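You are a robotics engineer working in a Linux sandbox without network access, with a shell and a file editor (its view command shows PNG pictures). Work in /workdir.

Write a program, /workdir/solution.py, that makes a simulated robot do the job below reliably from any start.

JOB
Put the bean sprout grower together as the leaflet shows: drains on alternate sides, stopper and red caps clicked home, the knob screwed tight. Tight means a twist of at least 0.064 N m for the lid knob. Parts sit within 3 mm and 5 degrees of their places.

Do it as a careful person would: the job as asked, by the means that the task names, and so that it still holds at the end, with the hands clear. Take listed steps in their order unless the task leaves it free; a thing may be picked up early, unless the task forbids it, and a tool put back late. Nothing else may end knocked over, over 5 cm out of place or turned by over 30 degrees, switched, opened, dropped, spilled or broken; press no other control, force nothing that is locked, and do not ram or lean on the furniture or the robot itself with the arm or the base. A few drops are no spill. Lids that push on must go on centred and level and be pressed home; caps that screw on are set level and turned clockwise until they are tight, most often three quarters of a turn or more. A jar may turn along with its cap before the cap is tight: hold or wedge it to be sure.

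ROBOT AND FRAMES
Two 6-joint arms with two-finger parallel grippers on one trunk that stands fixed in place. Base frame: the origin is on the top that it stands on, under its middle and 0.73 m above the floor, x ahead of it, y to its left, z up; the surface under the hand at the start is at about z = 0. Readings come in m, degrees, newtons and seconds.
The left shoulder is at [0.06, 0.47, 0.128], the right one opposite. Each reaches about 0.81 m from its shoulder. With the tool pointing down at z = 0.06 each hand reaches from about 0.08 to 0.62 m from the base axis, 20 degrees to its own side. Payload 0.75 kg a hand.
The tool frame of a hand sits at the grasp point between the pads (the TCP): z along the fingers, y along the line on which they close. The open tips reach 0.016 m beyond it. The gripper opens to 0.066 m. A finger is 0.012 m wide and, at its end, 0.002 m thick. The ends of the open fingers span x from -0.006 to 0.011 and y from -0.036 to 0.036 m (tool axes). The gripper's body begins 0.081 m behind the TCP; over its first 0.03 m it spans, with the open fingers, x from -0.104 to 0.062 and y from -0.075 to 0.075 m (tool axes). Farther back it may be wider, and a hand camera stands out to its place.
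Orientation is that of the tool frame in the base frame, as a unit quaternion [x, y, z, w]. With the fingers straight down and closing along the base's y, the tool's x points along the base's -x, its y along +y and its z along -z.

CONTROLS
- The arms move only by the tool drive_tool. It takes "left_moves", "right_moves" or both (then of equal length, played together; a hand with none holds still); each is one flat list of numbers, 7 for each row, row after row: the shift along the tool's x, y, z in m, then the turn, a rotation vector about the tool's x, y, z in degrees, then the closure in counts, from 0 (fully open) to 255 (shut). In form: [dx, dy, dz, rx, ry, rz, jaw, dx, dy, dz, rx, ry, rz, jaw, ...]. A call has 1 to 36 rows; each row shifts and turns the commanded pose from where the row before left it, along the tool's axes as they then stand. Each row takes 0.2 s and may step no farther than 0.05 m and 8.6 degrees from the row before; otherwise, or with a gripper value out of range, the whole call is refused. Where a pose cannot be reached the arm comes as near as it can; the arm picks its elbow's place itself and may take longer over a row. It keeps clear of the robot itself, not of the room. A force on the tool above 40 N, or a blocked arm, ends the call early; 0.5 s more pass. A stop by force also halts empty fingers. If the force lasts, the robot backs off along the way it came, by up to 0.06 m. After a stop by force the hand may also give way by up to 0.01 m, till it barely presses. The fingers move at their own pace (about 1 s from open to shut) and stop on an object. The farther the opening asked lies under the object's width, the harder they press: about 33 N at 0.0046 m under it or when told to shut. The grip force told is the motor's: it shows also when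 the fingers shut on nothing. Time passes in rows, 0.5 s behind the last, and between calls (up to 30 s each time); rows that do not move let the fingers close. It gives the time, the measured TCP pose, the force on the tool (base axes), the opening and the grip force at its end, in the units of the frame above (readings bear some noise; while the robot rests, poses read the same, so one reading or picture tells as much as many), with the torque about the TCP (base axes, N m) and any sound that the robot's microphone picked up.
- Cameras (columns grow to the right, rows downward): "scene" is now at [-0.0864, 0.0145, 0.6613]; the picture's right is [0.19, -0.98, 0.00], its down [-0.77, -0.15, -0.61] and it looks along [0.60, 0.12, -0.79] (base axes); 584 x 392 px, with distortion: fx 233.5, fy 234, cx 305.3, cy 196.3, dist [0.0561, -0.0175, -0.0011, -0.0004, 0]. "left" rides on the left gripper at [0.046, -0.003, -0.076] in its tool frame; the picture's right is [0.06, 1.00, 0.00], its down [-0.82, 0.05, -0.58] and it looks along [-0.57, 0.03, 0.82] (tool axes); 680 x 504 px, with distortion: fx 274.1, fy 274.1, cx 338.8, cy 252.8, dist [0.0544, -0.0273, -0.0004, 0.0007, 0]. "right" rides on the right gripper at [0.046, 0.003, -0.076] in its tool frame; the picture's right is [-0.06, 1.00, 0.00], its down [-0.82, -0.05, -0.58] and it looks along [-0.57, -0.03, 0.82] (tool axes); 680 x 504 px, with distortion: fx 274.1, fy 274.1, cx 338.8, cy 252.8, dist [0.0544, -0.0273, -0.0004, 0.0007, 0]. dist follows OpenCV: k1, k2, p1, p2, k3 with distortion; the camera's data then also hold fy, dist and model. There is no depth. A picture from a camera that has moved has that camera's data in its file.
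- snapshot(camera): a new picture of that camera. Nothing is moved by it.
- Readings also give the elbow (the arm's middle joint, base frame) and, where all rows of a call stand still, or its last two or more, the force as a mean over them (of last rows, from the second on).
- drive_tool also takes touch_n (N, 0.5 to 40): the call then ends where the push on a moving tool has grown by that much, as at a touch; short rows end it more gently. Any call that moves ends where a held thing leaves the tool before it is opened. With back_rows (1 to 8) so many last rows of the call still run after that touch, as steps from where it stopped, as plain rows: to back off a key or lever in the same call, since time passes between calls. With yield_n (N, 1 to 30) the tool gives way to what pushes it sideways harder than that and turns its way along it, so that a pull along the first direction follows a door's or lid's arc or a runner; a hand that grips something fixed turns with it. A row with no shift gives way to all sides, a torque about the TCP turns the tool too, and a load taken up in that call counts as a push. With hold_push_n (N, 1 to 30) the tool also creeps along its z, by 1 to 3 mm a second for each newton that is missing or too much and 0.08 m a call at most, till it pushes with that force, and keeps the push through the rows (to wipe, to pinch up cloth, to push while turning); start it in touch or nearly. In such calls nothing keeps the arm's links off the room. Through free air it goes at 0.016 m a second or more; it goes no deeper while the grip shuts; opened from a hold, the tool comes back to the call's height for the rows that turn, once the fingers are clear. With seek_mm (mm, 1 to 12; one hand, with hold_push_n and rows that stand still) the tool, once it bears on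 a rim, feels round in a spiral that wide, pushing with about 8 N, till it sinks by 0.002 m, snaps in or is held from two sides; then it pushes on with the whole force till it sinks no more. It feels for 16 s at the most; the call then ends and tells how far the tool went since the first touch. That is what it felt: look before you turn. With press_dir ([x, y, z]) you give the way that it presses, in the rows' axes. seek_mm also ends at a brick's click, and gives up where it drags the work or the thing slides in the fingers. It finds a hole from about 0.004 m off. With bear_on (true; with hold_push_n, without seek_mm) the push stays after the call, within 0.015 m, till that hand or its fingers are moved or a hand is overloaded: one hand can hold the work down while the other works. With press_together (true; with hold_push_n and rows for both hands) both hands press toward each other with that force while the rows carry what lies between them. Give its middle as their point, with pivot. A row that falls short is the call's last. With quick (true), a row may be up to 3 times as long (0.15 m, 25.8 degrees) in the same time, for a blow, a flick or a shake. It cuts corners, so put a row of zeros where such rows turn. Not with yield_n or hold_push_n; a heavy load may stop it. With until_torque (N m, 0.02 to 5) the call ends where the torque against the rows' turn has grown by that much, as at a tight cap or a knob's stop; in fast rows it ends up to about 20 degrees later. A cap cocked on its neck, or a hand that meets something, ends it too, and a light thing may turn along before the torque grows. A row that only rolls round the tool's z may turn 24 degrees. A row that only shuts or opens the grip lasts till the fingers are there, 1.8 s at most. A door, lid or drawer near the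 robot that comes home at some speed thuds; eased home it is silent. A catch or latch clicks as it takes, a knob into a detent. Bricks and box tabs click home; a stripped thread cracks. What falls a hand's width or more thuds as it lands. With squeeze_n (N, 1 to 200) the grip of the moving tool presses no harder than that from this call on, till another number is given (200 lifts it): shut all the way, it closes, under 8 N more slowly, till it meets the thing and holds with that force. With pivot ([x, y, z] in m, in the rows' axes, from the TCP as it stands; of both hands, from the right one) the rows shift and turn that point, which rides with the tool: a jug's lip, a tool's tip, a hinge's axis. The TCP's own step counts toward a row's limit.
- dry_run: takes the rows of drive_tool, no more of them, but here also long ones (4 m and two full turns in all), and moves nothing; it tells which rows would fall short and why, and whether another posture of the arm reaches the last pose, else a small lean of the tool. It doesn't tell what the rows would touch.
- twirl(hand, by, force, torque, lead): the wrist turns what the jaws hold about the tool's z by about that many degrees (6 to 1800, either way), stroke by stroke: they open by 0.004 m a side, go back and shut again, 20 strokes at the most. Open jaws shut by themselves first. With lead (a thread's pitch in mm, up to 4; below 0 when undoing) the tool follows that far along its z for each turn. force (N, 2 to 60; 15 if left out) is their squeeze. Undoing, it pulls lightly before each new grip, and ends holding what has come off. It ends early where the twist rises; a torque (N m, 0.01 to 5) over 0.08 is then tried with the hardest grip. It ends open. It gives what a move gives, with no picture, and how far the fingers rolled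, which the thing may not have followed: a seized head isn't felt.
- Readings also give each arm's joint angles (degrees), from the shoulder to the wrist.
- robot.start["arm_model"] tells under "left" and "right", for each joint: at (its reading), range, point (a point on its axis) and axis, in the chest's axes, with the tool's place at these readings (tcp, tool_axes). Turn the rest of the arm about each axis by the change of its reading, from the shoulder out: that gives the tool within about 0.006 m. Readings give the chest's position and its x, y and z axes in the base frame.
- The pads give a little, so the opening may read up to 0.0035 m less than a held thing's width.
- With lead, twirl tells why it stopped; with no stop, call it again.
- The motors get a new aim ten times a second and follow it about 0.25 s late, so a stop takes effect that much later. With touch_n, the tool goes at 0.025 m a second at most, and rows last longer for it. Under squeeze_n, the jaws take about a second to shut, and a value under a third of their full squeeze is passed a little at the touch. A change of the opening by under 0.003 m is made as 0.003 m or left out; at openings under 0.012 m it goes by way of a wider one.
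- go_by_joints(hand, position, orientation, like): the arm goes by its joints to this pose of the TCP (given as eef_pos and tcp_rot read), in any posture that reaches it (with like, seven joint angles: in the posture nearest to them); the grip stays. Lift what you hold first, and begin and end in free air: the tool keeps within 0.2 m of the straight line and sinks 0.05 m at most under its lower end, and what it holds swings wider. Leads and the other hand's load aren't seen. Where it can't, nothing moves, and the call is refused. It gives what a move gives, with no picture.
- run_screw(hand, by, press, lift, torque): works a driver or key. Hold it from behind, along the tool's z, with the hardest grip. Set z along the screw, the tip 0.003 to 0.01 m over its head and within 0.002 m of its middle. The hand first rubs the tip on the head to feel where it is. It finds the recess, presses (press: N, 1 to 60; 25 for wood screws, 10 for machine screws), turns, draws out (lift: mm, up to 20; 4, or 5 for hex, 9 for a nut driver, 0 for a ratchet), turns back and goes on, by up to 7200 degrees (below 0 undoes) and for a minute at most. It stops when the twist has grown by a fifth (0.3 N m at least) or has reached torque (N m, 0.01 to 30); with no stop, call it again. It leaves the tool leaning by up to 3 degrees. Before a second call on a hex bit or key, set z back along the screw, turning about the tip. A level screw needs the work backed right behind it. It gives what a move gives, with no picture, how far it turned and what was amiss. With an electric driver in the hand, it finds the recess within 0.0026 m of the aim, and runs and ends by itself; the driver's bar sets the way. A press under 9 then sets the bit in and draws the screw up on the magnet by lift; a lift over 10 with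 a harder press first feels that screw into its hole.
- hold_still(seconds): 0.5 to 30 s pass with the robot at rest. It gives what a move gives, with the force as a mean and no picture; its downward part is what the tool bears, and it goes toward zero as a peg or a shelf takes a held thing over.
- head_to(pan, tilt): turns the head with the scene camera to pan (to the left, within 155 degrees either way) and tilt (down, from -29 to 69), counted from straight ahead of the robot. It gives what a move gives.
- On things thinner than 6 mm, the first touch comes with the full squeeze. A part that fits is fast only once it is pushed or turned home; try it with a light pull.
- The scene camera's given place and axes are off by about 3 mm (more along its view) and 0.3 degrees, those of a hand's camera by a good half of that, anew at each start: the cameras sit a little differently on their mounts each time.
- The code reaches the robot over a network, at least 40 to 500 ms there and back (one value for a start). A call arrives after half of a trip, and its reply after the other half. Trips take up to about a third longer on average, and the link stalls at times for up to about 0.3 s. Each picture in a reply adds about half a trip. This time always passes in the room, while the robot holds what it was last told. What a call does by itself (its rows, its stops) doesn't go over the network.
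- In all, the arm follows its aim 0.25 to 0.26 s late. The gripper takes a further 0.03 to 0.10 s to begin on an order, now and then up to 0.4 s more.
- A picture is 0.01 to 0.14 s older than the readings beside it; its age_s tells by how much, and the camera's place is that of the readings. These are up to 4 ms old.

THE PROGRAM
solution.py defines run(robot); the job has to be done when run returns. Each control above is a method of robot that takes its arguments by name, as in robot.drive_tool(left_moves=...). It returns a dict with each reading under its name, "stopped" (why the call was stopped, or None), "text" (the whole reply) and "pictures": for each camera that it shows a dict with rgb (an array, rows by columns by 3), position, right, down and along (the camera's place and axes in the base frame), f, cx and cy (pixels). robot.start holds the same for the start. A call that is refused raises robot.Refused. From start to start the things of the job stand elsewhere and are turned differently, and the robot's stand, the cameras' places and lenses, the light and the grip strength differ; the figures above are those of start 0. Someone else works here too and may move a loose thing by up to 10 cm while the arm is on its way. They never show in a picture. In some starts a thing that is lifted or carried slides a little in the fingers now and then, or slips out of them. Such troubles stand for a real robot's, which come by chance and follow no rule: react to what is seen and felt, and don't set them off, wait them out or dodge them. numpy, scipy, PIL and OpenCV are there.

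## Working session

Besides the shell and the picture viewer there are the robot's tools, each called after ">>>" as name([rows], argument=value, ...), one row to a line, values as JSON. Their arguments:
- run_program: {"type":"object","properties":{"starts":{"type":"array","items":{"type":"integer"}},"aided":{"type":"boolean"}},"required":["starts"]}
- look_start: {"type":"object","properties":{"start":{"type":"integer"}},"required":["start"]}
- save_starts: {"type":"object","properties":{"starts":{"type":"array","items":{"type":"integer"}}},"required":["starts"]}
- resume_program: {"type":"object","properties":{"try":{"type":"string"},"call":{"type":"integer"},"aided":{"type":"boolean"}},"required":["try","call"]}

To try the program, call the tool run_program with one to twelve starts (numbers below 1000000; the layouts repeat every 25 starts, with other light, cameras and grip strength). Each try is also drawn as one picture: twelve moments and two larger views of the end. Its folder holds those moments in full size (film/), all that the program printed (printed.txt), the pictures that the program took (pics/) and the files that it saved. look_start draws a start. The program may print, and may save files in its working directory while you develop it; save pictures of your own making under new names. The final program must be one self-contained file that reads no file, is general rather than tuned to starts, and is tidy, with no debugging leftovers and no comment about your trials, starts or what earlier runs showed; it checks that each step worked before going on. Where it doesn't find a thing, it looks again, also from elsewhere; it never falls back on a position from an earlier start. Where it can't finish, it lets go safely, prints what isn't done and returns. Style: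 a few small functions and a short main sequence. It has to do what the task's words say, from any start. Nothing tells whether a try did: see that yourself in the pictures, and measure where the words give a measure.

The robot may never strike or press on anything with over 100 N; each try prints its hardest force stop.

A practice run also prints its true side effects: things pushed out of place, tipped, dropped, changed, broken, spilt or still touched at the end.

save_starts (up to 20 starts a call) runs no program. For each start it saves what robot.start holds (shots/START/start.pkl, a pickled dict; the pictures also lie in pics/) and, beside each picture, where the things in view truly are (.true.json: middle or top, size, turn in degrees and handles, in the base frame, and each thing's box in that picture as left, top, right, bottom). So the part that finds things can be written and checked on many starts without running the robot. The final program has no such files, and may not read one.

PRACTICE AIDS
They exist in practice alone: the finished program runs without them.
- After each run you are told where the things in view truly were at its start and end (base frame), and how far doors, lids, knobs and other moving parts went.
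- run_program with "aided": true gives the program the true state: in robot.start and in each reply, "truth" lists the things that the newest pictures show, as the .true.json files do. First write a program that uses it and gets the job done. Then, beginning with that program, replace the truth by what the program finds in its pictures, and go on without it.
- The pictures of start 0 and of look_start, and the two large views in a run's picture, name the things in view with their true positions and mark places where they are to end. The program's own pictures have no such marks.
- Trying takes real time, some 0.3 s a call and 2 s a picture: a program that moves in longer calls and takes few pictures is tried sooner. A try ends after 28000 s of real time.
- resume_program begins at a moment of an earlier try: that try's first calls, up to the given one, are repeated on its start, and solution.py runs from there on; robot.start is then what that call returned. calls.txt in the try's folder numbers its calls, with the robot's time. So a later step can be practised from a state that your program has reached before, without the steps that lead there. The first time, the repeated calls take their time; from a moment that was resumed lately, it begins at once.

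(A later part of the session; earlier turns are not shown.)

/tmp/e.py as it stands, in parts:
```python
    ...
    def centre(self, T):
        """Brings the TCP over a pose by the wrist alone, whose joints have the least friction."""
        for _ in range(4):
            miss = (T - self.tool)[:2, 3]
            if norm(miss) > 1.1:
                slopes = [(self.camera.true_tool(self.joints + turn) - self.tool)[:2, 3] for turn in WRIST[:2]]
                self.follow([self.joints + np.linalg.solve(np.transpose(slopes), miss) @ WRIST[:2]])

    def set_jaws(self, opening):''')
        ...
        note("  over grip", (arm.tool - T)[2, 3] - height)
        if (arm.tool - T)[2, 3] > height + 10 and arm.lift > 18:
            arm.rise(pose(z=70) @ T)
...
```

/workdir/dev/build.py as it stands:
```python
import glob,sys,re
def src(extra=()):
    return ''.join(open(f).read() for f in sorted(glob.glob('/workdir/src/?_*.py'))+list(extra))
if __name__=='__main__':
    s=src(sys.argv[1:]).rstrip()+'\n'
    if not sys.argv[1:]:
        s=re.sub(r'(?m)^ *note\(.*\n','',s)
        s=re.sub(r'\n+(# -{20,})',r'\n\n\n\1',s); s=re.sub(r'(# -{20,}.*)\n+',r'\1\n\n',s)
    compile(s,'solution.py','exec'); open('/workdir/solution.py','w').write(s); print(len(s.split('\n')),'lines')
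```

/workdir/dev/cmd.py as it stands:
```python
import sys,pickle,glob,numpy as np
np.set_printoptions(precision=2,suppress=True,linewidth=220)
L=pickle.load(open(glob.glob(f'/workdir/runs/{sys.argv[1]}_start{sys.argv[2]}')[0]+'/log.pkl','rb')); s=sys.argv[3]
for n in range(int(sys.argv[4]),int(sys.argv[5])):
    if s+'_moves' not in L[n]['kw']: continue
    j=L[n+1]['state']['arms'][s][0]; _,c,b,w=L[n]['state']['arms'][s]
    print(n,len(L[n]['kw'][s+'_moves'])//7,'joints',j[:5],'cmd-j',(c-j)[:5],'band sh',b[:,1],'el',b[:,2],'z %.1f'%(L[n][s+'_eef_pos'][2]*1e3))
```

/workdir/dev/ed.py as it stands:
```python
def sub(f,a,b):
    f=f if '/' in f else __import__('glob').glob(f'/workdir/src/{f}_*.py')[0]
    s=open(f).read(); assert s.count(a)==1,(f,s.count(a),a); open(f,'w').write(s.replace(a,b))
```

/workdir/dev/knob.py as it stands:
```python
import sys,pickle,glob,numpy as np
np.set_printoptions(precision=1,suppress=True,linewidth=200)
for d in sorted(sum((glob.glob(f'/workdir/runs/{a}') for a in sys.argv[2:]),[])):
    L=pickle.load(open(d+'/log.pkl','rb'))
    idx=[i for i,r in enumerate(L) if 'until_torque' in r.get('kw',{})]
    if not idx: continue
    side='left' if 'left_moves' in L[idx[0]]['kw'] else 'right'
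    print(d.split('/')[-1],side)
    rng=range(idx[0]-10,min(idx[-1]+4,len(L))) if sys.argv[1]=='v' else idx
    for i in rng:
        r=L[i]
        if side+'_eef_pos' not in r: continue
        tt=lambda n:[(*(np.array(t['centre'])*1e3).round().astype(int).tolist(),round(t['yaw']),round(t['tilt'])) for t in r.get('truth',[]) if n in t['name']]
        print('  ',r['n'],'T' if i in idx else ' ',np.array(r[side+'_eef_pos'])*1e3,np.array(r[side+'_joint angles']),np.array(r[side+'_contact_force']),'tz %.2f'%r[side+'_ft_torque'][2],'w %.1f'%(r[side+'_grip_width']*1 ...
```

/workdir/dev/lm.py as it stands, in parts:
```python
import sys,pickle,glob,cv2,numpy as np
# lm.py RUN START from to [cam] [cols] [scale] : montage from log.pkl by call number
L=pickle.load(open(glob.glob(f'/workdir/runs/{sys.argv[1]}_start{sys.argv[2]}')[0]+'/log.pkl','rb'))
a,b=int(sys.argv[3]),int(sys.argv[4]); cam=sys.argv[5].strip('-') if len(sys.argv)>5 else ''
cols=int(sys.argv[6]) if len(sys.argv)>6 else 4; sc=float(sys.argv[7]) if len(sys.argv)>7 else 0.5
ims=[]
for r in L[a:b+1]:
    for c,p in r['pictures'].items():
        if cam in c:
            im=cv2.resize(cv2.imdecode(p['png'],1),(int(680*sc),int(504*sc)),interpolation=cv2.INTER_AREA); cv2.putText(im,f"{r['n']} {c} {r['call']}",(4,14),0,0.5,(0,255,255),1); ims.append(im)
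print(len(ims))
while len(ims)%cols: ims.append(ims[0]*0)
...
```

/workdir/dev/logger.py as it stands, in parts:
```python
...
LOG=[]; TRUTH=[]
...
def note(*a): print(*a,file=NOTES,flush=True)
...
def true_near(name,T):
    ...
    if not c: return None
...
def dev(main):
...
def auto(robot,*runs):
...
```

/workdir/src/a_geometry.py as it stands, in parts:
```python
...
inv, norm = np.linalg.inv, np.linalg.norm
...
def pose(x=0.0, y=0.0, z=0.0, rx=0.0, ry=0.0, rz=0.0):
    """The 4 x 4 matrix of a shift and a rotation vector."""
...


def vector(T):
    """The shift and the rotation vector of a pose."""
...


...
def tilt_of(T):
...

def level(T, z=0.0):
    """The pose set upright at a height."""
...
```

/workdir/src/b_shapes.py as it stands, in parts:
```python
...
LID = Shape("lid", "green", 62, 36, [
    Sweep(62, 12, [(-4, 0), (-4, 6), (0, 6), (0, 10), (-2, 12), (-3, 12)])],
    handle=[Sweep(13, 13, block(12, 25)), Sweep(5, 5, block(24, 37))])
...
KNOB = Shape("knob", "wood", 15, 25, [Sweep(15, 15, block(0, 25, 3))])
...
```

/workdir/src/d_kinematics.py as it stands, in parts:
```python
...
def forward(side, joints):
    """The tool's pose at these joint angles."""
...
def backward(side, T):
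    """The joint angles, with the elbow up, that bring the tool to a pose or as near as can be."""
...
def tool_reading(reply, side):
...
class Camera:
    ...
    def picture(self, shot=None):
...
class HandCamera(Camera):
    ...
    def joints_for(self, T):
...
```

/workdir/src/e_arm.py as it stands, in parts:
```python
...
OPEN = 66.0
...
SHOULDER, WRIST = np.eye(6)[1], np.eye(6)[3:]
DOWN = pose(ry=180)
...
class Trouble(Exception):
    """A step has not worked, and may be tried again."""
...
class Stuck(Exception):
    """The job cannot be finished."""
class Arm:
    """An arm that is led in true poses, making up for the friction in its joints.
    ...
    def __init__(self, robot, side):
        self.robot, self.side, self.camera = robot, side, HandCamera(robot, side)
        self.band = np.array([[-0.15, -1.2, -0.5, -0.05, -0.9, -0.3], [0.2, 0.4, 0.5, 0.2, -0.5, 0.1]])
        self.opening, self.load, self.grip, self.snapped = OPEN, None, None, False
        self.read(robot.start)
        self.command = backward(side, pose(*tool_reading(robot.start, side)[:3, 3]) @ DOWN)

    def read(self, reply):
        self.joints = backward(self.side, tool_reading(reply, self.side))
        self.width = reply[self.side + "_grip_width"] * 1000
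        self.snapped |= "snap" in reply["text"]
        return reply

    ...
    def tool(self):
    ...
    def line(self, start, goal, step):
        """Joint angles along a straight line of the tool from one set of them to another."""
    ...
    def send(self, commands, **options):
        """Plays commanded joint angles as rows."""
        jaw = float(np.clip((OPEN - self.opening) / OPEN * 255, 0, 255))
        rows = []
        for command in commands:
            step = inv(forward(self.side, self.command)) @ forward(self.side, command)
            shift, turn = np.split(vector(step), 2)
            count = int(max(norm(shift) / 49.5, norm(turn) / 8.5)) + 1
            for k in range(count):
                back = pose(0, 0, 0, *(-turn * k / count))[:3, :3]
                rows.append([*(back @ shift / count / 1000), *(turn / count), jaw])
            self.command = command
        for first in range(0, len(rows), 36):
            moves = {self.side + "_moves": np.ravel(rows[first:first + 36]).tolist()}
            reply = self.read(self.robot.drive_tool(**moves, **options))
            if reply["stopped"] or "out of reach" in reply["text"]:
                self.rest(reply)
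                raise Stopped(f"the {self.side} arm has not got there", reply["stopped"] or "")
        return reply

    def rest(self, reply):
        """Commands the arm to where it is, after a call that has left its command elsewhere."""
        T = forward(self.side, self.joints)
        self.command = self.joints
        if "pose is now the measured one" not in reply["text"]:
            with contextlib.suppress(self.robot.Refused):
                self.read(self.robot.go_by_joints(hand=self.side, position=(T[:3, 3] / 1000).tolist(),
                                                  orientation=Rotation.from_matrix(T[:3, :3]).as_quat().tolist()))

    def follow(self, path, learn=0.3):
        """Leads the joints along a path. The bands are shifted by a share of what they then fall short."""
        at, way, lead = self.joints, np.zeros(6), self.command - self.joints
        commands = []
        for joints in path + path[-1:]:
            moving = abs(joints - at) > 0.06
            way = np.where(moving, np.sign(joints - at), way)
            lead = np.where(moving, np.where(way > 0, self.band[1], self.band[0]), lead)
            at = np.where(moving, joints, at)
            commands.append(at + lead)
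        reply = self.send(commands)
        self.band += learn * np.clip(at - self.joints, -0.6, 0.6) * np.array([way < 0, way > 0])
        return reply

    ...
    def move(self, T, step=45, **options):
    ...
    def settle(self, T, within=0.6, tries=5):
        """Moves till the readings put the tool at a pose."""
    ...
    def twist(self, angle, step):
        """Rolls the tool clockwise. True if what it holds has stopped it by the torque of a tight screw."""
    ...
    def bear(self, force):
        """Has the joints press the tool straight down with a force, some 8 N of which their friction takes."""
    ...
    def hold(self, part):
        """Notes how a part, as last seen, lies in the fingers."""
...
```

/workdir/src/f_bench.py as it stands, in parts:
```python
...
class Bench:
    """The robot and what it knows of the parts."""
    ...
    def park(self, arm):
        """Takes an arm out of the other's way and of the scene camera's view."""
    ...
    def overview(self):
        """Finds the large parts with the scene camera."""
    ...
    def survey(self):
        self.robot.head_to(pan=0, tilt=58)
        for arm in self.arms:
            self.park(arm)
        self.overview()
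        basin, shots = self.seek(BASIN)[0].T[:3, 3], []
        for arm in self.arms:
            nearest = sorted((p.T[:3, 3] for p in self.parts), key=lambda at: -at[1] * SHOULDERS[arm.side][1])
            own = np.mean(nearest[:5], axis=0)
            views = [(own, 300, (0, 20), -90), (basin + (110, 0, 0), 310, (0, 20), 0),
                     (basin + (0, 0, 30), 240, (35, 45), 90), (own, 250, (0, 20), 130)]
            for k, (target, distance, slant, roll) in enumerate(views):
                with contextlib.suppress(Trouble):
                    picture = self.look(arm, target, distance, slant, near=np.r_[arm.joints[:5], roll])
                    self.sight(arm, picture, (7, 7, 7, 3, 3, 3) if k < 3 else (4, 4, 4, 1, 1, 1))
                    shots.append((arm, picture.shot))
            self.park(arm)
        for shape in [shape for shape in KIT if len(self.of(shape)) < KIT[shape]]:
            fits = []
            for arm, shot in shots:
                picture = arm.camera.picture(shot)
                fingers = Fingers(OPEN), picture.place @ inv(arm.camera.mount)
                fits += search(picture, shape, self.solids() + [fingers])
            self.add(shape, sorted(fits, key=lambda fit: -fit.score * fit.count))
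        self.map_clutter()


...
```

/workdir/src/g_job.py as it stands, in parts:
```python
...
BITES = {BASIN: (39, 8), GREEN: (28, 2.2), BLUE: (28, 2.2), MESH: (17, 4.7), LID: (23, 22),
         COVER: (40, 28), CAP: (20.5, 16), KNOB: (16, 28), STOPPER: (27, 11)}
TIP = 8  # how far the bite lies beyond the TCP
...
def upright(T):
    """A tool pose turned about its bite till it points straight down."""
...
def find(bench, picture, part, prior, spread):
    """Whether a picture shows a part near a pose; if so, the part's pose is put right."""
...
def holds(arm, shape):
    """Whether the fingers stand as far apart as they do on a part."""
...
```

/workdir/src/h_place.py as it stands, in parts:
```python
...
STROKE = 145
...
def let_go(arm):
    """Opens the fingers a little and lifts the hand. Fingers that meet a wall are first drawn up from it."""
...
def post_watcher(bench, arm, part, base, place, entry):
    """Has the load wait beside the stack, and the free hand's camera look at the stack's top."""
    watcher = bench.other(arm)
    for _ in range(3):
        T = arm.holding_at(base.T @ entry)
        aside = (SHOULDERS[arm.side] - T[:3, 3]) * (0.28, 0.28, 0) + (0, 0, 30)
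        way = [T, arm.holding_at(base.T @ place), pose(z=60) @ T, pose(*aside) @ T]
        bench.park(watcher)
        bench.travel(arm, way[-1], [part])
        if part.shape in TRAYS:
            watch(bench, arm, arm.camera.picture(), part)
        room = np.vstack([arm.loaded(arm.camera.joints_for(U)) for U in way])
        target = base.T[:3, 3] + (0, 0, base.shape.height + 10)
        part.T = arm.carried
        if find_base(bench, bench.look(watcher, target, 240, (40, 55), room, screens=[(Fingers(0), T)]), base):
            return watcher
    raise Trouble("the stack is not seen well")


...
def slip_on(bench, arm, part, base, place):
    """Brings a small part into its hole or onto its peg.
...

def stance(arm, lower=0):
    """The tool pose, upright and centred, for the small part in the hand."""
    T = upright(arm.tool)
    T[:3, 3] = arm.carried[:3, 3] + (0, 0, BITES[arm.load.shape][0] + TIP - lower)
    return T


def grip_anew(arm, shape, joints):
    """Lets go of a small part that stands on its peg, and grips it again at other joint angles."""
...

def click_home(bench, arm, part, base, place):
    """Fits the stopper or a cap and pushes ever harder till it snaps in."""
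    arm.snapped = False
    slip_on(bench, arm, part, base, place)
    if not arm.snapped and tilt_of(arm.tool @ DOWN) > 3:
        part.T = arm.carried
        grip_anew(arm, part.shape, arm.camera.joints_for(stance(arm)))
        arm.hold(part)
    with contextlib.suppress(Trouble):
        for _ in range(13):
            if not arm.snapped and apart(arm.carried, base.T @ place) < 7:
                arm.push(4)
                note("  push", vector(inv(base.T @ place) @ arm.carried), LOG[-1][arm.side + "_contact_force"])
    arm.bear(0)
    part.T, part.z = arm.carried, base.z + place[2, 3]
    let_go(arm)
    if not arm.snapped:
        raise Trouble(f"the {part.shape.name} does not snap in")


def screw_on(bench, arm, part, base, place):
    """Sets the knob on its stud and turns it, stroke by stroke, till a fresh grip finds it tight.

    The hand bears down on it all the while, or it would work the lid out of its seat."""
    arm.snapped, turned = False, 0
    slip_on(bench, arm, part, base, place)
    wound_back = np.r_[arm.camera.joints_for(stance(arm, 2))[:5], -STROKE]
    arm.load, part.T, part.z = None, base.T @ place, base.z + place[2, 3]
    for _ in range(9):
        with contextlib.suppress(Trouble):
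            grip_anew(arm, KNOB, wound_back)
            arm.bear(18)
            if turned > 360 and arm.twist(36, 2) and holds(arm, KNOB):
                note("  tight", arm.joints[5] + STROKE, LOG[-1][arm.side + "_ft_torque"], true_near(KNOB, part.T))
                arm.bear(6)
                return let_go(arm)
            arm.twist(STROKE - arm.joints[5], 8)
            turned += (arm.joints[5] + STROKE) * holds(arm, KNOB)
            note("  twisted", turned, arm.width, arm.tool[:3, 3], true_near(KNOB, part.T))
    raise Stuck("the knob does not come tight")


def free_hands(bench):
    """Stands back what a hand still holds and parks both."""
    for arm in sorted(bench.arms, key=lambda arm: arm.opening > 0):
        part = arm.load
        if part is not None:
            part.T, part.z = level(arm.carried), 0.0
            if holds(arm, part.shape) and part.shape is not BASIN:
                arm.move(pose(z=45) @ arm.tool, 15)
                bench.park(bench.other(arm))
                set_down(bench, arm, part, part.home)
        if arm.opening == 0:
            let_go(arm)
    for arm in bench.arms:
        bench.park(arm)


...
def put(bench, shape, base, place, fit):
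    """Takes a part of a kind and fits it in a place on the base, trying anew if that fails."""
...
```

```bash
cd /workdir/dev; sed -i 's/ > height + 10 and arm.lift > 18:/ > height + 8:/' /tmp/e.py; cat >> /tmp/e.py <<'E'
s=open('/workdir/src/h_place.py').read()
a,z=s.index('def stance('),s.index('def click_home(')
s=s[:a]+'''def stance(arm, part, lower=0):
    """The tool pose, upright and centred, that grips a small part."""
    T = upright(arm.tool)
    T[:3, 3] = part.T[:3, 3] + (0, 0, BITES[part.shape][0] + TIP - lower)
    return T


def straighten(arm, part):
    """Lets go of a small part that stands on its peg, and grips it again from straight above."""
    part.T = arm.carried
    T = stance(arm, part)
    arm.bear(0)
    arm.set_jaws(BITES[part.shape][1] + 11)
    arm.move(T, 10)
    arm.settle(T, 3, 2)
    arm.centre(T)
    arm.set_jaws(0)
    arm.hold(part)


'''+s[z:]
open('/workdir/src/h_place.py','w').write(s)
sub('h','''        part.T = arm.carried
        grip_anew(arm, part.shape, arm.camera.joints_for(stance(arm)))
        arm.hold(part)
''','''        straighten(arm, part)
''')
s=open('/workdir/src/h_place.py').read()
a,z=s.index('def screw_on('),s.index('def free_hands(')
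s=s[:a]+'''def wind_back(bench, arm, knob):
    """Grips the knob anew with the wrist wound back, centred as the hand's picture shows it."""
    arm.bear(6)
    arm.set_jaws(OPEN)
    for _ in range(4):
        joints = arm.camera.joints_for(stance(arm, knob, 2))
        arm.follow(arm.line(arm.joints, np.r_[joints[:5], -STROKE], 10))
        find(bench, arm.camera.picture(), knob, level(knob.T, knob.T[2, 3]), (4, 4, 2, 0.3, 0.3, 0.01))
        miss = (arm.tool - stance(arm, knob, 2))[:3, 3]
        note("  wound back", miss, knob.T[:3, 3], true_near(KNOB, knob.T))
        if norm(miss[:2]) < 7 and abs(miss[2]) < 4:
            break
    arm.centre(stance(arm, knob))
    note("  centred", (arm.tool - stance(arm, knob, 2))[:3, 3], tilt_of(arm.tool @ DOWN))
    arm.set_jaws(0)
    if not holds(arm, KNOB):
        raise Trouble("the knob is not in the fingers")


def screw_on(bench, arm, part, base, place):
    """Sets the knob on its stud and turns it, stroke by stroke, till a fresh grip finds it tight.

    The hand bears down on it all the while, or it would work the lid out of its seat."""
    arm.snapped, turned = False, 0
    slip_on(bench, arm, part, base, place)
    arm.load, part.T, part.z = None, arm.carried, base.z + place[2, 3]
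    for _ in range(9):
        with contextlib.suppress(Trouble):
            wind_back(bench, arm, part)
            arm.bear(18)
            if turned > 360 and arm.twist(36, 2) and holds(arm, KNOB):
                note("  tight", arm.joints[5] + STROKE, LOG[-1][arm.side + "_ft_torque"], true_near(KNOB, part.T))
                arm.bear(6)
                return let_go(arm)
            arm.twist(STROKE - arm.joints[5], 8)
            turned += (arm.joints[5] + STROKE) * holds(arm, KNOB)
            note("  twisted", turned, arm.width, arm.tool[:3, 3], true_near(KNOB, part.T))
    raise Stuck("the knob does not come tight")


'''+s[z:]
open('/workdir/src/h_place.py','w').write(s)
E
python3 - < /tmp/e.py; grep -n "===== \(knob\|lid\)" ../runs/039_start3{55,51,50,52,46}/notes.txt; cat > k4.py <<'E'
def main(robot):
    bench=auto(robot,'039_')
    lid=[p for p in bench.stack if p.shape is LID][0]
    put(bench, KNOB, lid, pose(z=24), screw_on)
    print('done'); free_hands(bench)
run=dev(main)
E
python3 build.py logger.py k4.py
```

```text
../runs/039_start355/notes.txt:349:===== lid 342
../runs/039_start355/notes.txt:383:===== knob 373
../runs/039_start351/notes.txt:388:===== lid 372
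../runs/039_start351/notes.txt:413:===== knob 395
../runs/039_start350/notes.txt:379:===== lid 374
../runs/039_start350/notes.txt:406:===== knob 400
../runs/039_start352/notes.txt:376:===== lid 375
../runs/039_start352/notes.txt:413:===== knob 414
../runs/039_start346/notes.txt:364:===== lid 355
../runs/039_start346/notes.txt:390:===== knob 379
1833 lines
```

>>> resume_program(try="039_start355", call=373, aided=true)

```text
start 355: the program ran to its end; ended at 844 s after 75 calls; force stops 0; side effects: none; picture: runs/040_start355/film.png
truly, at the start (base frame, m): drip basin middle [0.29, 0.005, 0.028], turned -92.0 degrees; sprouting tray middle [0.232, 0.164, 0.022], turned -79.0 degrees; seed mesh middle [0.251, -0.153, 0.012], turned -108.0 degrees; sprouting tray middle [0.263, 0.347, 0.022], turned -94.0 degrees; seed mesh middle [0.169, -0.314, 0.012], turned -87.0 degrees; sprouting tray middle [0.43, 0.186, 0.022], turned -87.0 degrees; seed mesh middle [0.452, -0.168, 0.012], turned -86.0 degrees; watering tray middle [0.484, 0.344, 0.022], turned -77.0 degrees; grower lid middle [0.413, -0.325, 0.018], turned -73.0 degrees; basin stopper middle [0.457, 0.059, 0.017], turned -103.0 degrees; siphon cap middle [0.405, 0.068, 0.012], turned -94.0 degrees; siphon cap middle [0.405, 0.012, 0.012], turned -79.0 degrees; siphon cap middle [0.347, -0.152, 0.012], turned -93.0 degrees; siphon cap middle [0.396, -0.029, 0.012], turned -73.0 degrees; lid knob middle [0.469, -0.013, 0.013], turned -93.0 degrees; sprout grower leaflet middle [0.685, -0.086, 0.133], turned -87.0 degrees
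truly, at the end (base frame, m): drip basin middle [0.188, 0.0, 0.028], turned -93.0 degrees; sprouting tray middle [0.189, 0.001, 0.071], turned -93.0 degrees; seed mesh middle [0.188, 0.001, 0.069], turned -93.0 degrees; sprouting tray middle [0.189, 0.001, 0.109], turned 87.0 degrees; sprouting tray middle [0.189, 0.002, 0.147], turned -93.0 degrees; seed mesh middle [0.189, 0.002, 0.107], turned 87.0 degrees; watering tray middle [0.189, 0.002, 0.185], turned 87.0 degrees; grower lid middle [0.189, 0.002, 0.219], turned -92.0 degrees; basin stopper middle [0.188, 0.0, 0.02], turned -59.0 degrees; siphon cap middle [0.191, 0.037, 0.107], turned -97.0 degrees; siphon cap middle [0.187, -0.035, 0.069], turned 84.0 degrees; siphon cap middle [0.187, -0.034, 0.145], turned 105.0 degrees; lid knob middle [0.189, 0.002, 0.238], turned -74.0 degrees; mung bean tin middle [0.342, 0.51, 0.067], turned -90.0 degrees; rinsing jug middle [0.351, -0.51, 0.06], turned -90.0 degrees
done
```

>>> resume_program(try="039_start351", call=395, aided=true)

```text
start 351: the program ran to its end; ended at 897 s after 87 calls; force stops 0; side effects: none; picture: runs/041_start351/film.png
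truly, at the start (base frame, m): drip basin middle [0.267, -0.052, 0.028], turned -69.0 degrees; sprouting tray middle [0.268, 0.129, 0.022], turned -91.0 degrees; seed mesh middle [0.251, -0.219, 0.012], turned -85.0 degrees; sprouting tray middle [0.191, 0.279, 0.022], turned -100.0 degrees; seed mesh middle [0.204, -0.358, 0.012], turned -94.0 degrees; sprouting tray middle [0.411, 0.124, 0.022], turned -88.0 degrees; seed mesh middle [0.417, -0.23, 0.012], turned -71.0 degrees; watering tray middle [0.389, 0.296, 0.022], turned -93.0 degrees; grower lid middle [0.448, -0.406, 0.018], turned -92.0 degrees; basin stopper middle [0.477, 0.001, 0.017], turned -67.0 degrees; siphon cap middle [0.421, 0.029, 0.012], turned -68.0 degrees; siphon cap middle [0.426, -0.016, 0.012], turned -89.0 degrees; siphon cap middle [0.386, -0.077, 0.012], turned -75.0 degrees; siphon cap middle [0.471, -0.096, 0.012], turned -79.0 degrees; lid knob middle [0.474, -0.053, 0.013], turned -93.0 degrees; sprout grower leaflet middle [0.659, -0.015, 0.133], turned -79.0 degrees
truly, at the end (base frame, m): drip basin middle [0.22, -0.012, 0.028], turned -92.0 degrees; sprouting tray middle [0.22, -0.012, 0.071], turned -92.0 degrees; seed mesh middle [0.219, -0.012, 0.069], turned -92.0 degrees; sprouting tray middle [0.22, -0.012, 0.109], turned 87.0 degrees; sprouting tray middle [0.219, -0.012, 0.147], turned -93.0 degrees; seed mesh middle [0.219, -0.013, 0.107], turned 87.0 degrees; watering tray middle [0.219, -0.012, 0.185], turned 87.0 degrees; grower lid middle [0.219, -0.012, 0.219], turned -93.0 degrees; basin stopper middle [0.22, -0.012, 0.02], turned -66.0 degrees; siphon cap middle [0.221, 0.024, 0.183], turned -71.0 degrees; siphon cap middle [0.217, -0.048, 0.145],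 turned 149.0 degrees; siphon cap middle [0.221, 0.024, 0.107], turned 102.0 degrees; lid knob middle [0.219, -0.012, 0.238], turned -50.0 degrees; mung bean tin middle [0.342, 0.46, 0.067], turned -90.0 degrees; rinsing jug middle [0.351, -0.56, 0.06], turned -90.0 degrees
done
```

```bash
cd /workdir/dev; for d in 040_start355 041_start351; do sed -n '/dab/,$p' ../runs/$d/notes.txt | cut -c1-150; python3 knob.py v $d | tail -n +2 | sed 's/.*lid (\([^)]*\)).*/\1/' | uniq | tr '\n' '|'; echo; done
```

```text
  dab [-2.84 -0.45  8.2 ] [-2.0, -4.0, 2.0]
  sunk [-1.26  1.32  2.87  0.48  0.24  0.16]
  find knob [ 2.66 -1.99  0.45 -0.05  0.12  0.  ] share 0.72 count 44 score 0.27
  wound back [ 0.52  6.62 -0.82] [192.7   -1.17 228.61] <190 2 241 yaw -74 tilt 0>
  centred [-0.72  0.72 -0.8 ] 1.6933471236666402
  twisted 287.2779633503403 26.9 [192.96  -0.05 246.04] <190 3 240 yaw -5 tilt 0>
  find knob [ 0.39 -0.2  -2.14 -0.01  0.1   0.  ] share 0.82 count 49 score 0.36
  wound back [0.56 3.73 4.14] [192.81  -1.59 226.46] <190 2 240 yaw -5 tilt 0>
  find knob [-0.51 -0.82 -0.89  0.03 -0.   -0.  ] share 0.90 count 53 score 0.53
  wound back [2.81 4.19 3.15] [191.86  -1.76 225.58] <190 2 240 yaw -5 tilt 0>
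  centred [-0.4  -0.5   5.06] 0.4928034984762777
  twisted 574.5783024956067 27.0 [192.97   0.34 247.73] <190 3 240 yaw 84 tilt 0>
  find knob [ 1.08 -0.84 -1.8   0.02  0.13 -0.  ] share 0.83 count 50 score 0.49
  wound back [1.33 6.06 3.98] [191.96  -3.12 223.78] <190 2 239 yaw 82 tilt 0>
  centred [-0.48 -0.23  3.27] 0.8695398276769576
  twisted 857.5408662294085 28.8 [193.16  -3.76 245.6 ] <189 2 238 yaw 160 tilt 0>
  find knob [-1.81  0.74 -0.71 -0.03  0.2  -0.  ] share 0.97 count 68 score 0.48
  wound back [1.04 0.32 4.67] [191.3   -1.28 223.07] <189 3 238 yaw 160 tilt 0>
  find knob [-0.22  0.15  0.61 -0.01 -0.06 -0.  ] share 0.95 count 61 score 0.54
  wound back [ 0.45  0.56 -1.5 ] [191.27  -1.02 223.68] <189 3 238 yaw 160 tilt 0>
  centred [ 0.45  0.56 -1.5 ] 0.10419181447942928
   # 431 drive_tool stopped in row 26 (right hand): the torque grew by the amount asked; the commanded pose is now the measured one ['stopped in row 2
  twisted 1084.5793911696464 26.9 [189.38   1.17 238.73] <189 3 238 yaw -75 tilt 0>
  find knob [-0.4   0.84  0.73 -0.1   0.09  0.  ] share 0.96 count 67 score 0.35
  wound back [ 2.74 -0.23  7.29] [191.63  -0.15 224.41] <189 3 238 yaw -75 tilt 0>
  find knob [ 0.15 -0.28  0.13 -0.08  0.11 -0.  ] share 1.00 count 67 score 0.33
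  wound back [1.83 2.28 3.85] [191.52  -0.45 224.55] <189 3 238 yaw -75 tilt 0>
  centred [0.62 3.19 0.6 ] 1.4855048877832404
   # 444 drive_tool stopped in row 3 (right hand): the torque grew by the amount asked; the commanded pose is now the measured one ['stopped in row 3 
  tight 0.11942686767488908 [0.24, 0.05, -0.04] <189 2 238 yaw -74 tilt 0>
  travel right 23 cost 0.0 0.0
190, 2, 219, -93, 0|190, 4, 220, -93, 1|190, 3, 219, -93, 0|190, 2, 219, -93, 0|190, 3, 219, -93, 0|190, 4, 219, -93, 0|190, 2, 219, -93, 0|191, 1, 219, -93, 0|191, 2, 219, -93, 0|190, 3, 219, -93, 0|190, 5, 220, -93, 1|190, 2, 219, -93, 0|191, 0, 219, -93, 0|191, 1, 219, -92, 0|189, 2, 219, -93, 0|189, 3, 219, -93, 0|188, 2, 219, -93, 0|188, 3, 219, -93, 0|189, 3, 219, -93, 0|189, 4, 219, -93, 0|189, 3, 219, -93, 0|189, 3, 221, -93, 0|189, 3, 219, -93, 0|189, 2, 219, -92, 0|
  dab [ 0.45 -0.43  7.8 ] [-1.9, -3.4, 0.1]
  sunk [-0.2   0.42  3.94  0.55  0.21 -0.17]
  find knob [ 0.53 -1.3  -2.76 -0.01  0.07  0.  ] share 0.93 count 65 score 0.37
  wound back [1.59 2.69 3.37] [218.47 -11.85 226.22] <220 -10 241 yaw -50 tilt 0>
  centred [ 0.57 -0.91  3.86] 1.109617003441849
  twisted 288.2035648432051 27.2 [219.56 -11.05 246.59] <221 -10 240 yaw 37 tilt 0>
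  find knob [ 0.04  0.4   1.53 -0.13  0.02 -0.  ] share 1.00 count 70 score 0.27
  wound back [1.19 2.74 2.27] [218.79 -11.61 227.75] <220 -10 240 yaw 37 tilt 0>
  centred [-0.58 -0.57  4.13] 0.18926242818195313
  twisted 575.9758316880145 28.8 [220.02 -11.05 253.66] <221 -9 240 yaw 110 tilt 0>
  find knob [ 1.15 -0.15 -0.88 -0.08  0.08 -0.  ] share 0.97 count 58 score 0.25
  wound back [1.67 5.18 6.89] [219.47 -12.54 226.87] <221 -11 239 yaw 108 tilt 0>
  find knob [ 0.05 -0.08  0.08 -0.07  0.08 -0.  ] share 0.97 count 58 score 0.28
  wound back [2.21 5.27 5.75] [219.45 -12.63 226.95] <221 -11 239 yaw 108 tilt 0>
  find knob [-0.04 -0.13 -0.08 -0.1  -0.    0.  ] share 1.00 count 60 score 0.31
  wound back [2.17 4.92 6.55] [219.33 -12.7  226.87] <221 -11 239 yaw 108 tilt 0>
  find knob [ 0.04  0.01  0.09 -0.1   0.05 -0.  ] share 0.98 count 59 score 0.30
  wound back [2.04 4.74 6.66] [219.36 -12.72 226.96] <221 -11 239 yaw 108 tilt 0>
  centred [ 0.1  -0.38  7.33] 0.46596709029628586
  twisted 859.5136863930967 28.400000000000002 [220.06 -10.87 255.9 ] <221 -9 239 yaw -175 tilt 0>
  find knob [-0.43  0.73 -1.19 -0.16 -0.01  0.  ] share 1.00 count 70 score 0.23
  wound back [1.87 2.21 9.28] [219.6  -11.91 225.77] <221 -11 238 yaw -175 tilt 0>
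  find knob [-0.54 -0.86 -2.65 -0.04 -0.08 -0.  ] share 0.93 count 65 score 0.37
  wound back [2.15 3.41 6.9 ] [218.6  -12.1  223.12] <221 -11 238 yaw -175 tilt 0>
  find knob [-0.02  0.27 -0.2  -0.1  -0.13  0.  ] share 0.94 count 66 score 0.40
  wound back [1.04 2.49 7.16] [218.78 -11.9  222.92] <221 -11 238 yaw -175 tilt 0>
  find knob [ 0.81 -0.68 -0.25 -0.    0.09 -0.  ] share 0.80 count 56 score 0.36
  wound back [1.18 2.94 7.65] [218.84 -12.95 222.67] <221 -11 238 yaw -175 tilt 0>
  centred [ 0.2  -0.96  6.98] 0.26542238203213736
   # 465 drive_tool stopped in row 27 (right hand): the torque grew by the amount asked; the commanded pose is now the measured one ['stopped in row 2
  twisted 1098.5752793560393 28.400000000000002 [221.11 -14.71 249.64] <220 -12 238 yaw -50 tilt 0>
  find knob [ 0.   -0.33  2.12  0.04  0.06 -0.  ] share 0.86 count 48 score 0.29
  wound back [ 1.67  2.8  -5.55] [218.6  -13.19 224.79] <220 -12 238 yaw -50 tilt 0>
  find knob [ 0.2  -1.86 -1.74 -0.01 -0.06  0.  ] share 0.93 count 51 score 0.42
  wound back [ 3.59  3.84 -3.85] [217.39 -14.61 223.05] <220 -12 238 yaw -50 tilt 0>
  centred [ 1.07  3.54 -0.84] 1.2023523074706688
   # 478 drive_tool stopped in row 10 (right hand): the torque grew by the amount asked; the commanded pose is now the measured one ['stopped in row 1
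  tight 16.582718149005586 [0.25, 0.01, 0.0] <219 -12 238 yaw -50 tilt 0>
  travel right 21 cost 0.0 0.0
220, -10, 219, -92, 0|221, -10, 219, -92, 0|220, -9, 219, -92, 0|220, -10, 219, -92, 0|221, -12, 219, -92, 0|221, -10, 219, -92, 0|221, -9, 219, -92, 0|221, -7, 220, -92, 1|221, -11, 219, -92, 0|221, -10, 219, -92, 0|221, -9, 219, -92, 0|221, -7, 222, -92, 1|221, -11, 219, -92, 0|222, -13, 219, -91, 0|222, -12, 219, -91, 0|222, -12, 219, -92, 0|220, -12, 219, -92, 0|219, -11, 219, -93, 0|219, -12, 219, -93, 0|
```

```bash
cd /workdir/dev; cat > d1.py <<'E'
def offset(arm):
    base=arm.command.copy(); out=[]
    for k in (1,-1)*4:
        arm.send([base+k*5*np.ones(6)]); arm.send([base+k*2*np.ones(6),base,base]); out.append(arm.joints-base)
    out=np.array(out); m=out.mean(0)
    return m, vector(forward(arm.side,base+m))[:3]-vector(forward(arm.side,base))[:3], (out[::2].mean(0)-out[1::2].mean(0)), out[::2].std(0)
def sync(arm):
    T=forward(arm.side,arm.command)
    r=arm.read(arm.robot.go_by_joints(hand=arm.side, position=(T[:3, 3] / 1000).tolist(), orientation=Rotation.from_matrix(T[:3, :3]).as_quat().tolist()))
def main(robot):
    bench=Bench(robot); robot.bench=bench
    for arm in bench.arms: bench.park(arm)
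    for arm in bench.arms:
        home=arm.command.copy()
        print(arm.side,'start',*offset(arm)); sync(arm); print(' synced',*offset(arm))
        for k in range(12):
            d=bench.random.uniform(-1,1,6)*(10,8,10,40,10,120)+(0,-5,-5,0,0,0)
            arm.follow(arm.line(arm.joints,home+d,45))
        arm.send(list(np.linspace(arm.command,home,4)[1:]))
        print(' moved',*offset(arm)); sync(arm); print(' synced',*offset(arm))
run=dev(main)
E
python3 build.py logger.py d1.py
```

```text
1848 lines
```

>>> run_program(starts=[351,355], aided=true)

```text
start 351: the program ran to its end; ended at 266 s after 160 calls; force stops 0; side effects: none; picture: runs/042_start351/film.png
truly, at the start (base frame, m): drip basin middle [0.267, -0.052, 0.028], turned -69.0 degrees; sprouting tray middle [0.268, 0.129, 0.022], turned -91.0 degrees; seed mesh middle [0.251, -0.219, 0.012], turned -85.0 degrees; sprouting tray middle [0.191, 0.279, 0.022], turned -100.0 degrees; seed mesh middle [0.204, -0.358, 0.012], turned -94.0 degrees; sprouting tray middle [0.411, 0.124, 0.022], turned -88.0 degrees; seed mesh middle [0.417, -0.23, 0.012], turned -71.0 degrees; watering tray middle [0.389, 0.296, 0.022], turned -93.0 degrees; grower lid middle [0.448, -0.406, 0.018], turned -92.0 degrees; basin stopper middle [0.477, 0.001, 0.017], turned -67.0 degrees; siphon cap middle [0.421, 0.029, 0.012], turned -68.0 degrees; siphon cap middle [0.426, -0.016, 0.012], turned -89.0 degrees; siphon cap middle [0.386, -0.077, 0.012], turned -75.0 degrees; siphon cap middle [0.471, -0.096, 0.012], turned -79.0 degrees; lid knob middle [0.474, -0.053, 0.013], turned -93.0 degrees; sprout grower leaflet middle [0.659, -0.015, 0.133], turned -79.0 degrees
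truly, at the end (base frame, m): drip basin middle [0.267, -0.052, 0.028], turned -69.0 degrees; sprouting tray middle [0.268, 0.129, 0.022], turned -91.0 degrees; seed mesh middle [0.251, -0.219, 0.012], turned -85.0 degrees; sprouting tray middle [0.191, 0.279, 0.022], turned -100.0 degrees; seed mesh middle [0.204, -0.358, 0.012], turned -94.0 degrees; sprouting tray middle [0.411, 0.124, 0.022], turned -88.0 degrees; seed mesh middle [0.417, -0.23, 0.012], turned -71.0 degrees; watering tray middle [0.389, 0.296, 0.022], turned -93.0 degrees; grower lid middle [0.448, -0.406, 0.018], turned -92.0 degrees; basin stopper middle [0.477, 0.001, 0.017], turned -67.0 degrees; siphon cap middle [0.421, 0.029, 0.012], turned -68.0 degrees; siphon cap middle [0.426, -0.016, 0.012], turned -89.0 degrees; siphon cap middle [0.386, -0.077, 0.012], turned -75.0 degrees; siphon cap middle [0.471, -0.096, 0.012], turned -79.0 degrees; lid knob middle [0.474, -0.053, 0.013], turned -93.0 degrees; mung bean tin middle [0.342, 0.46, 0.067], turned -90.0 degrees
left start [ 0.6   0.64 -1.32 -0.28  1.41  0.83] [0.77 1.37 4.09] [0.44 0.8  0.84 0.11 0.51 0.4 ] [0.09 0.07 0.04 0.05 0.1  0.11]
 synced [-0.08  0.41  0.4  -0.03  0.1  -0.14] [-0.35 -0.32 -3.79] [0.27 0.75 0.97 0.31 0.43 0.23] [0.09 0.09 0.16 0.05 0.14 0.19]
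 moved [-0.1   0.45  0.29 -0.08  0.14 -0.2 ] [-0.26 -0.66 -3.39] [0.49 0.72 0.9  0.13 0.5  0.29] [0.2  0.06 0.11 0.16 0.14 0.18]
 synced [ 0.08  0.41  0.47 -0.05  0.09 -0.02] [-0.18  0.29 -4.14] [0.31 0.71 0.99 0.23 0.43 0.19] [0.09 0.13 0.02 0.08 0.1  0.12]
right start [-0.41  0.52 -0.84  0.13  0.96 -0.43] [ 0.72 -1.03  2.11] [0.22 0.7  0.8  0.28 0.37 0.18] [0.07 0.15 0.16 0.09 0.19 0.15]
 synced [-0.08  0.37  0.53  0.   -0.02 -0.07] [ 0.02 -0.36 -4.29] [0.53 0.93 0.59 0.01 0.73 0.34] [0.11 0.04 0.11 0.08 0.14 0.11]
 moved [-0.37  0.14  0.69  0.16  0.02 -0.15] [-0.66 -1.52 -4.17] [0.55 0.98 0.64 0.09 0.59 0.51] [0.09 0.08 0.15 0.1  0.16 0.03]
 synced [-0.13  0.34  0.5   0.    0.06 -0.09] [-0.14 -0.71 -3.99] [0.48 0.97 0.6  0.14 0.74 0.25] [0.15 0.13 0.14 0.13 0.11 0.19]

start 355: the program ran to its end; ended at 263 s after 160 calls; force stops 0; side effects: none; picture: runs/042_start355/film.png
truly, at the start (base frame, m): drip basin middle [0.29, 0.005, 0.028], turned -92.0 degrees; sprouting tray middle [0.232, 0.164, 0.022], turned -79.0 degrees; seed mesh middle [0.251, -0.153, 0.012], turned -108.0 degrees; sprouting tray middle [0.263, 0.347, 0.022], turned -94.0 degrees; seed mesh middle [0.169, -0.314, 0.012], turned -87.0 degrees; sprouting tray middle [0.43, 0.186, 0.022], turned -87.0 degrees; seed mesh middle [0.452, -0.168, 0.012], turned -86.0 degrees; watering tray middle [0.484, 0.344, 0.022], turned -77.0 degrees; grower lid middle [0.413, -0.325, 0.018], turned -73.0 degrees; basin stopper middle [0.457, 0.059, 0.017], turned -103.0 degrees; siphon cap middle [0.405, 0.068, 0.012], turned -94.0 degrees; siphon cap middle [0.405, 0.012, 0.012], turned -79.0 degrees; siphon cap middle [0.347, -0.152, 0.012], turned -93.0 degrees;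 siphon cap middle [0.396, -0.029, 0.012], turned -73.0 degrees; lid knob middle [0.469, -0.013, 0.013], turned -93.0 degrees; sprout grower leaflet middle [0.685, -0.086, 0.133], turned -87.0 degrees
truly, at the end (base frame, m): drip basin middle [0.29, 0.005, 0.028], turned -92.0 degrees; sprouting tray middle [0.232, 0.164, 0.022], turned -79.0 degrees; seed mesh middle [0.251, -0.153, 0.012], turned -108.0 degrees; sprouting tray middle [0.263, 0.347, 0.022], turned -94.0 degrees; seed mesh middle [0.169, -0.314, 0.012], turned -87.0 degrees; sprouting tray middle [0.43, 0.186, 0.022], turned -87.0 degrees; seed mesh middle [0.452, -0.168, 0.012], turned -86.0 degrees; watering tray middle [0.484, 0.344, 0.022], turned -77.0 degrees; grower lid middle [0.413, -0.325, 0.018], turned -73.0 degrees; basin stopper middle [0.457, 0.059, 0.017], turned -103.0 degrees; siphon cap middle [0.405, 0.068, 0.012], turned -94.0 degrees; siphon cap middle [0.405, 0.012, 0.012], turned -79.0 degrees; siphon cap middle [0.347, -0.152, 0.012], turned -93.0 degrees; siphon cap middle [0.396, -0.029, 0.012], turned -73.0 degrees; lid knob middle [0.469, -0.013, 0.013], turned -93.0 degrees; mung bean tin middle [0.342, 0.51, 0.067], turned -90.0 degrees
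left start [ 0.28  0.68 -1.05  0.02  1.12  0.46] [1.1  0.81 2.51] [0.27 0.68 0.97 0.15 0.3  0.27] [0.19 0.1  0.17 0.12 0.14 0.11]
 synced [0.08 0.38 0.51 0.01 0.04 0.1 ] [-0.09  0.46 -4.25] [-0.09  0.57  1.12  0.28  0.31 -0.02] [0.11 0.06 0.14 0.05 0.16 0.13]
 moved [ 0.28  0.39  0.56 -0.05 -0.09  0.41] [ 0.55  0.84 -4.49] [0.35 0.65 1.09 0.07 0.32 0.37] [0.12 0.19 0.3  0.07 0.33 0.23]
 synced [0.05 0.3  0.61 0.07 0.03 0.06] [-0.42  0.76 -4.42] [-0.    0.76  0.85  0.32  0.56 -0.03] [0.3  0.06 0.1  0.13 0.1  0.39]
right start [-0.44  0.61 -0.95  0.15  0.88 -0.76] [ 1.48 -0.71  2.33] [0.47 0.78 0.66 0.32 0.57 0.31] [0.21 0.13 0.16 0.09 0.12 0.23]
 synced [-0.04  0.28  0.53  0.01  0.01 -0.15] [-0.38 -0.34 -3.93] [0.3  0.82 0.87 0.32 0.41 0.31] [0.23 0.14 0.24 0.07 0.28 0.24]
 moved [-0.35  0.57  0.26  0.07  0.06 -0.5 ] [ 1.27 -0.7  -3.73] [0.32 0.78 0.71 0.38 0.52 0.13] [0.06 0.17 0.18 0.1  0.13 0.14]
 synced [-0.15  0.38  0.44 -0.06  0.1  -0.19] [ 0.13 -0.86 -3.87] [0.5  0.67 0.7  0.19 0.69 0.38] [0.11 0.07 0.14 0.05 0.16 0.21]
```

```bash
cd /workdir/dev; cat > /tmp/e.py <<'E'
from ed import sub
sub('e','''        self.band = np.array([[-0.15, -1.2, -0.5, -0.05, -0.9, -0.3], [0.2, 0.4, 0.5, 0.2, -0.5, 0.1]])
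''','''        self.band = np.array([[-0.18, -1.1, -0.9, -0.1, -0.3, -0.13], [0.18, 0.15, -0.1, 0.1, 0.2, 0.13]])
''')
sub('e','''        self.command = backward(side, pose(*tool_reading(robot.start, side)[:3, 3]) @ DOWN)
''','''        self.command = self.joints
''')
sub('e','''        self.width = reply[self.side + "_grip_width"] * 1000
''','''        self.width, self.posture = reply[self.side + "_grip_width"] * 1000, reply[self.side + "_joint angles"]
''')
sub('e','''                self.rest(reply)
''','''                self.command = self.joints
                if "pose is now the measured one" not in reply["text"]:
                    self.rest()
''')
s=open('/workdir/src/e_arm.py').read()
a,z=s.index('    def rest('),s.index('    def follow(')
s=s[:a]+'''    def rest(self):
        """Commands the arm to where it is, so that the rows to come start from a known pose."""
        T = forward(self.side, self.joints)
        self.command = self.joints
        with contextlib.suppress(self.robot.Refused):
            self.read(self.robot.go_by_joints(hand=self.side, position=(T[:3, 3] / 1000).tolist(),
                                              orientation=Rotation.from_matrix(T[:3, :3]).as_quat().tolist(),
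                                              like=list(self.posture)))

'''+s[z:]
open('/workdir/src/e_arm.py','w').write(s)
sub('f','''        for arm in self.arms:
            self.park(arm)
        self.overview()''','''        for arm in self.arms:
            arm.rest()
            self.park(arm)
        self.overview()''')
sub('e','''np.linalg.solve(np.transpose(slopes), miss) @ WRIST[:2]])''','''np.linalg.solve(np.transpose(slopes), miss) @ WRIST[:2]], learn=0.6)''')
sub('h','''np.r_[joints[:5], -STROKE], 10))''','''np.r_[joints[:5], -STROKE], 10), learn=0.6)''')
E
python3 - < /tmp/e.py
grep -n "go_by_joints\|joint angles" fake.py; python3 build.py logger.py m.py
```

```text
1831 lines
```

```bash
cd /workdir/dev; cat fake.py
```

```text
"""kinematic dry run: perfect perception, reports path costs and views"""
from vis import *
import vis
class R:
    def __init__(s,st): s.start=st; s.n=0; s.Refused=KeyError
def trial(n,verbose=False,shake=None):
    st=start(n); b=Bench(R(st)); b.parts=[Part(s,T) for s,T in alltru(n)]; b.map_clutter()
    out=[]; rows=[0]; cur=['']
    vis.LOG=[{'left_contact_force':0,'right_contact_force':0,'left_ft_torque':0,'right_ft_torque':0}]
    def note(*a):
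        if verbose: print(*a)
        if a[0]=='=====': cur[0]=a[1][0].upper(); out.append('|'+cur[0])
        if a[0]=='  TROUBLE' or a[0]=='  shift' or a[0]=='  look' and float(a[2])>8: out.append(' '.join(map(str,a)))
        if a[0]=='spot': out.append('spot(%d,%d,%d)'%tuple(a[1][[0,1,5]]))
        if a[0]=='plan' and (a[1]>30 or a[6]>16): out.append('plan%s%.0f/%.0f'%(a[2][0],a[1],a[6]))
        if a[0]=='  travel' and float(a[3].split()[1])>8: out.append('trav%s%s'%(a[1][0],a[3].split()[1]))
    vis.note=note
    def send(arm,cmds,**o):
        rows[0]+=len(cmds)+3
        for c in cmds:
            if (c<np.array([-175,-104,14,-175,-105,-175])).any() or (c>np.array([175,70,178,175,126,175])).any(): out.append('LIMIT%s'%c.round()); break
        arm.command=cmds[-1]; arm.joints=cmds[-1].copy(); arm.width=arm.opening if arm.opening>0 else arm.bite
        return {'text':'','left_finger_force':30,'right_finger_force':30}
    Arm.send=send
    def follow(arm,path,learn=True,**o): return send(arm,path)
    Arm.follow=follow
    def push(arm,d): arm.snapped=True
    Arm.push=push; Arm.bear=lambda a,f:None; vis.still_sits=lambda *a:True
    tw=[0]
    def twist(arm,a,s):
        tw[0]+=a; send(arm,[arm.joints+a*WRIST[2]]); return tw[0]>1080
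    Arm.twist=twist
    def picture(cam,shot=None):
        arm=b.left if cam.name=='left' else b.right
        p=Picture.__new__(Picture); p.shot=st['pictures'][cam.name]; p.place=arm.tool@cam.mount; p.size=np.array([680,504]); rows[0]+=3; return p
    HandCamera.picture=picture
    def find(bench,pic,part,prior,spread):
        c=len(seen_edges(pic,part.shape,prior,bench.solids(part))[0]); part.T=prior
        for a in b.arms: a.bite=BITES[part.shape][1] if a.load is None else a.bite
        if verbose: print('   see',part.shape.name,c)
        if c<(35 if part.shape.round else 50): out.append('see%s%d'%(part.shape.name[0],c))
        return True
    vis.find=find; vis.pipe_turn=lambda *a:0
    t0=time.process_time()
    try:
        for a in b.arms: a.bite=0; a.band*=0; b.park(a)
        b.clutter=b.clutter+[mk(b,n)]
        assemble(b)
        for a in b.arms: b.park(a)
    except (Trouble,Stuck) as t: out.append('TROUBLE '+str(t))
    print(n,*out,'rows %d cpu %.0fs'%(rows[0],time.process_time()-t0),flush=True)
def mk(b,n):
    # stand-in for the second overview: the start picture with the hands' region cleared
    pic,d=b.clutter[0]; mask=np.uint8(d==0)
    things=json.load(open(f'/workdir/shots/{n}/pics/000_scene.true.json'))['things']; keep=np.zeros_like(mask)
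    for t in things:
        if t['name'] not in NAMES:
            l,u,r,v=[int(x) for x in t['box']]; keep[max(u,0):v,max(l,0):r]=1
    inner=np.zeros_like(mask); cv2.fillConvexPoly(inner,cv2.convexHull(np.int32(pic.pixels(np.array([(x,y,0) for x in(170,750) for y in(-520,520)],float)))),1)
    mask[(inner>0)&(keep==0)]=0
    return pic,cv2.distanceTransform(1-mask,cv2.DIST_L2,3)
if __name__=='__main__':
    v='-v' in sys.argv
    for n in [int(a) for a in sys.argv[1:] if a!='-v'] or range(25): trial(n,v)
```

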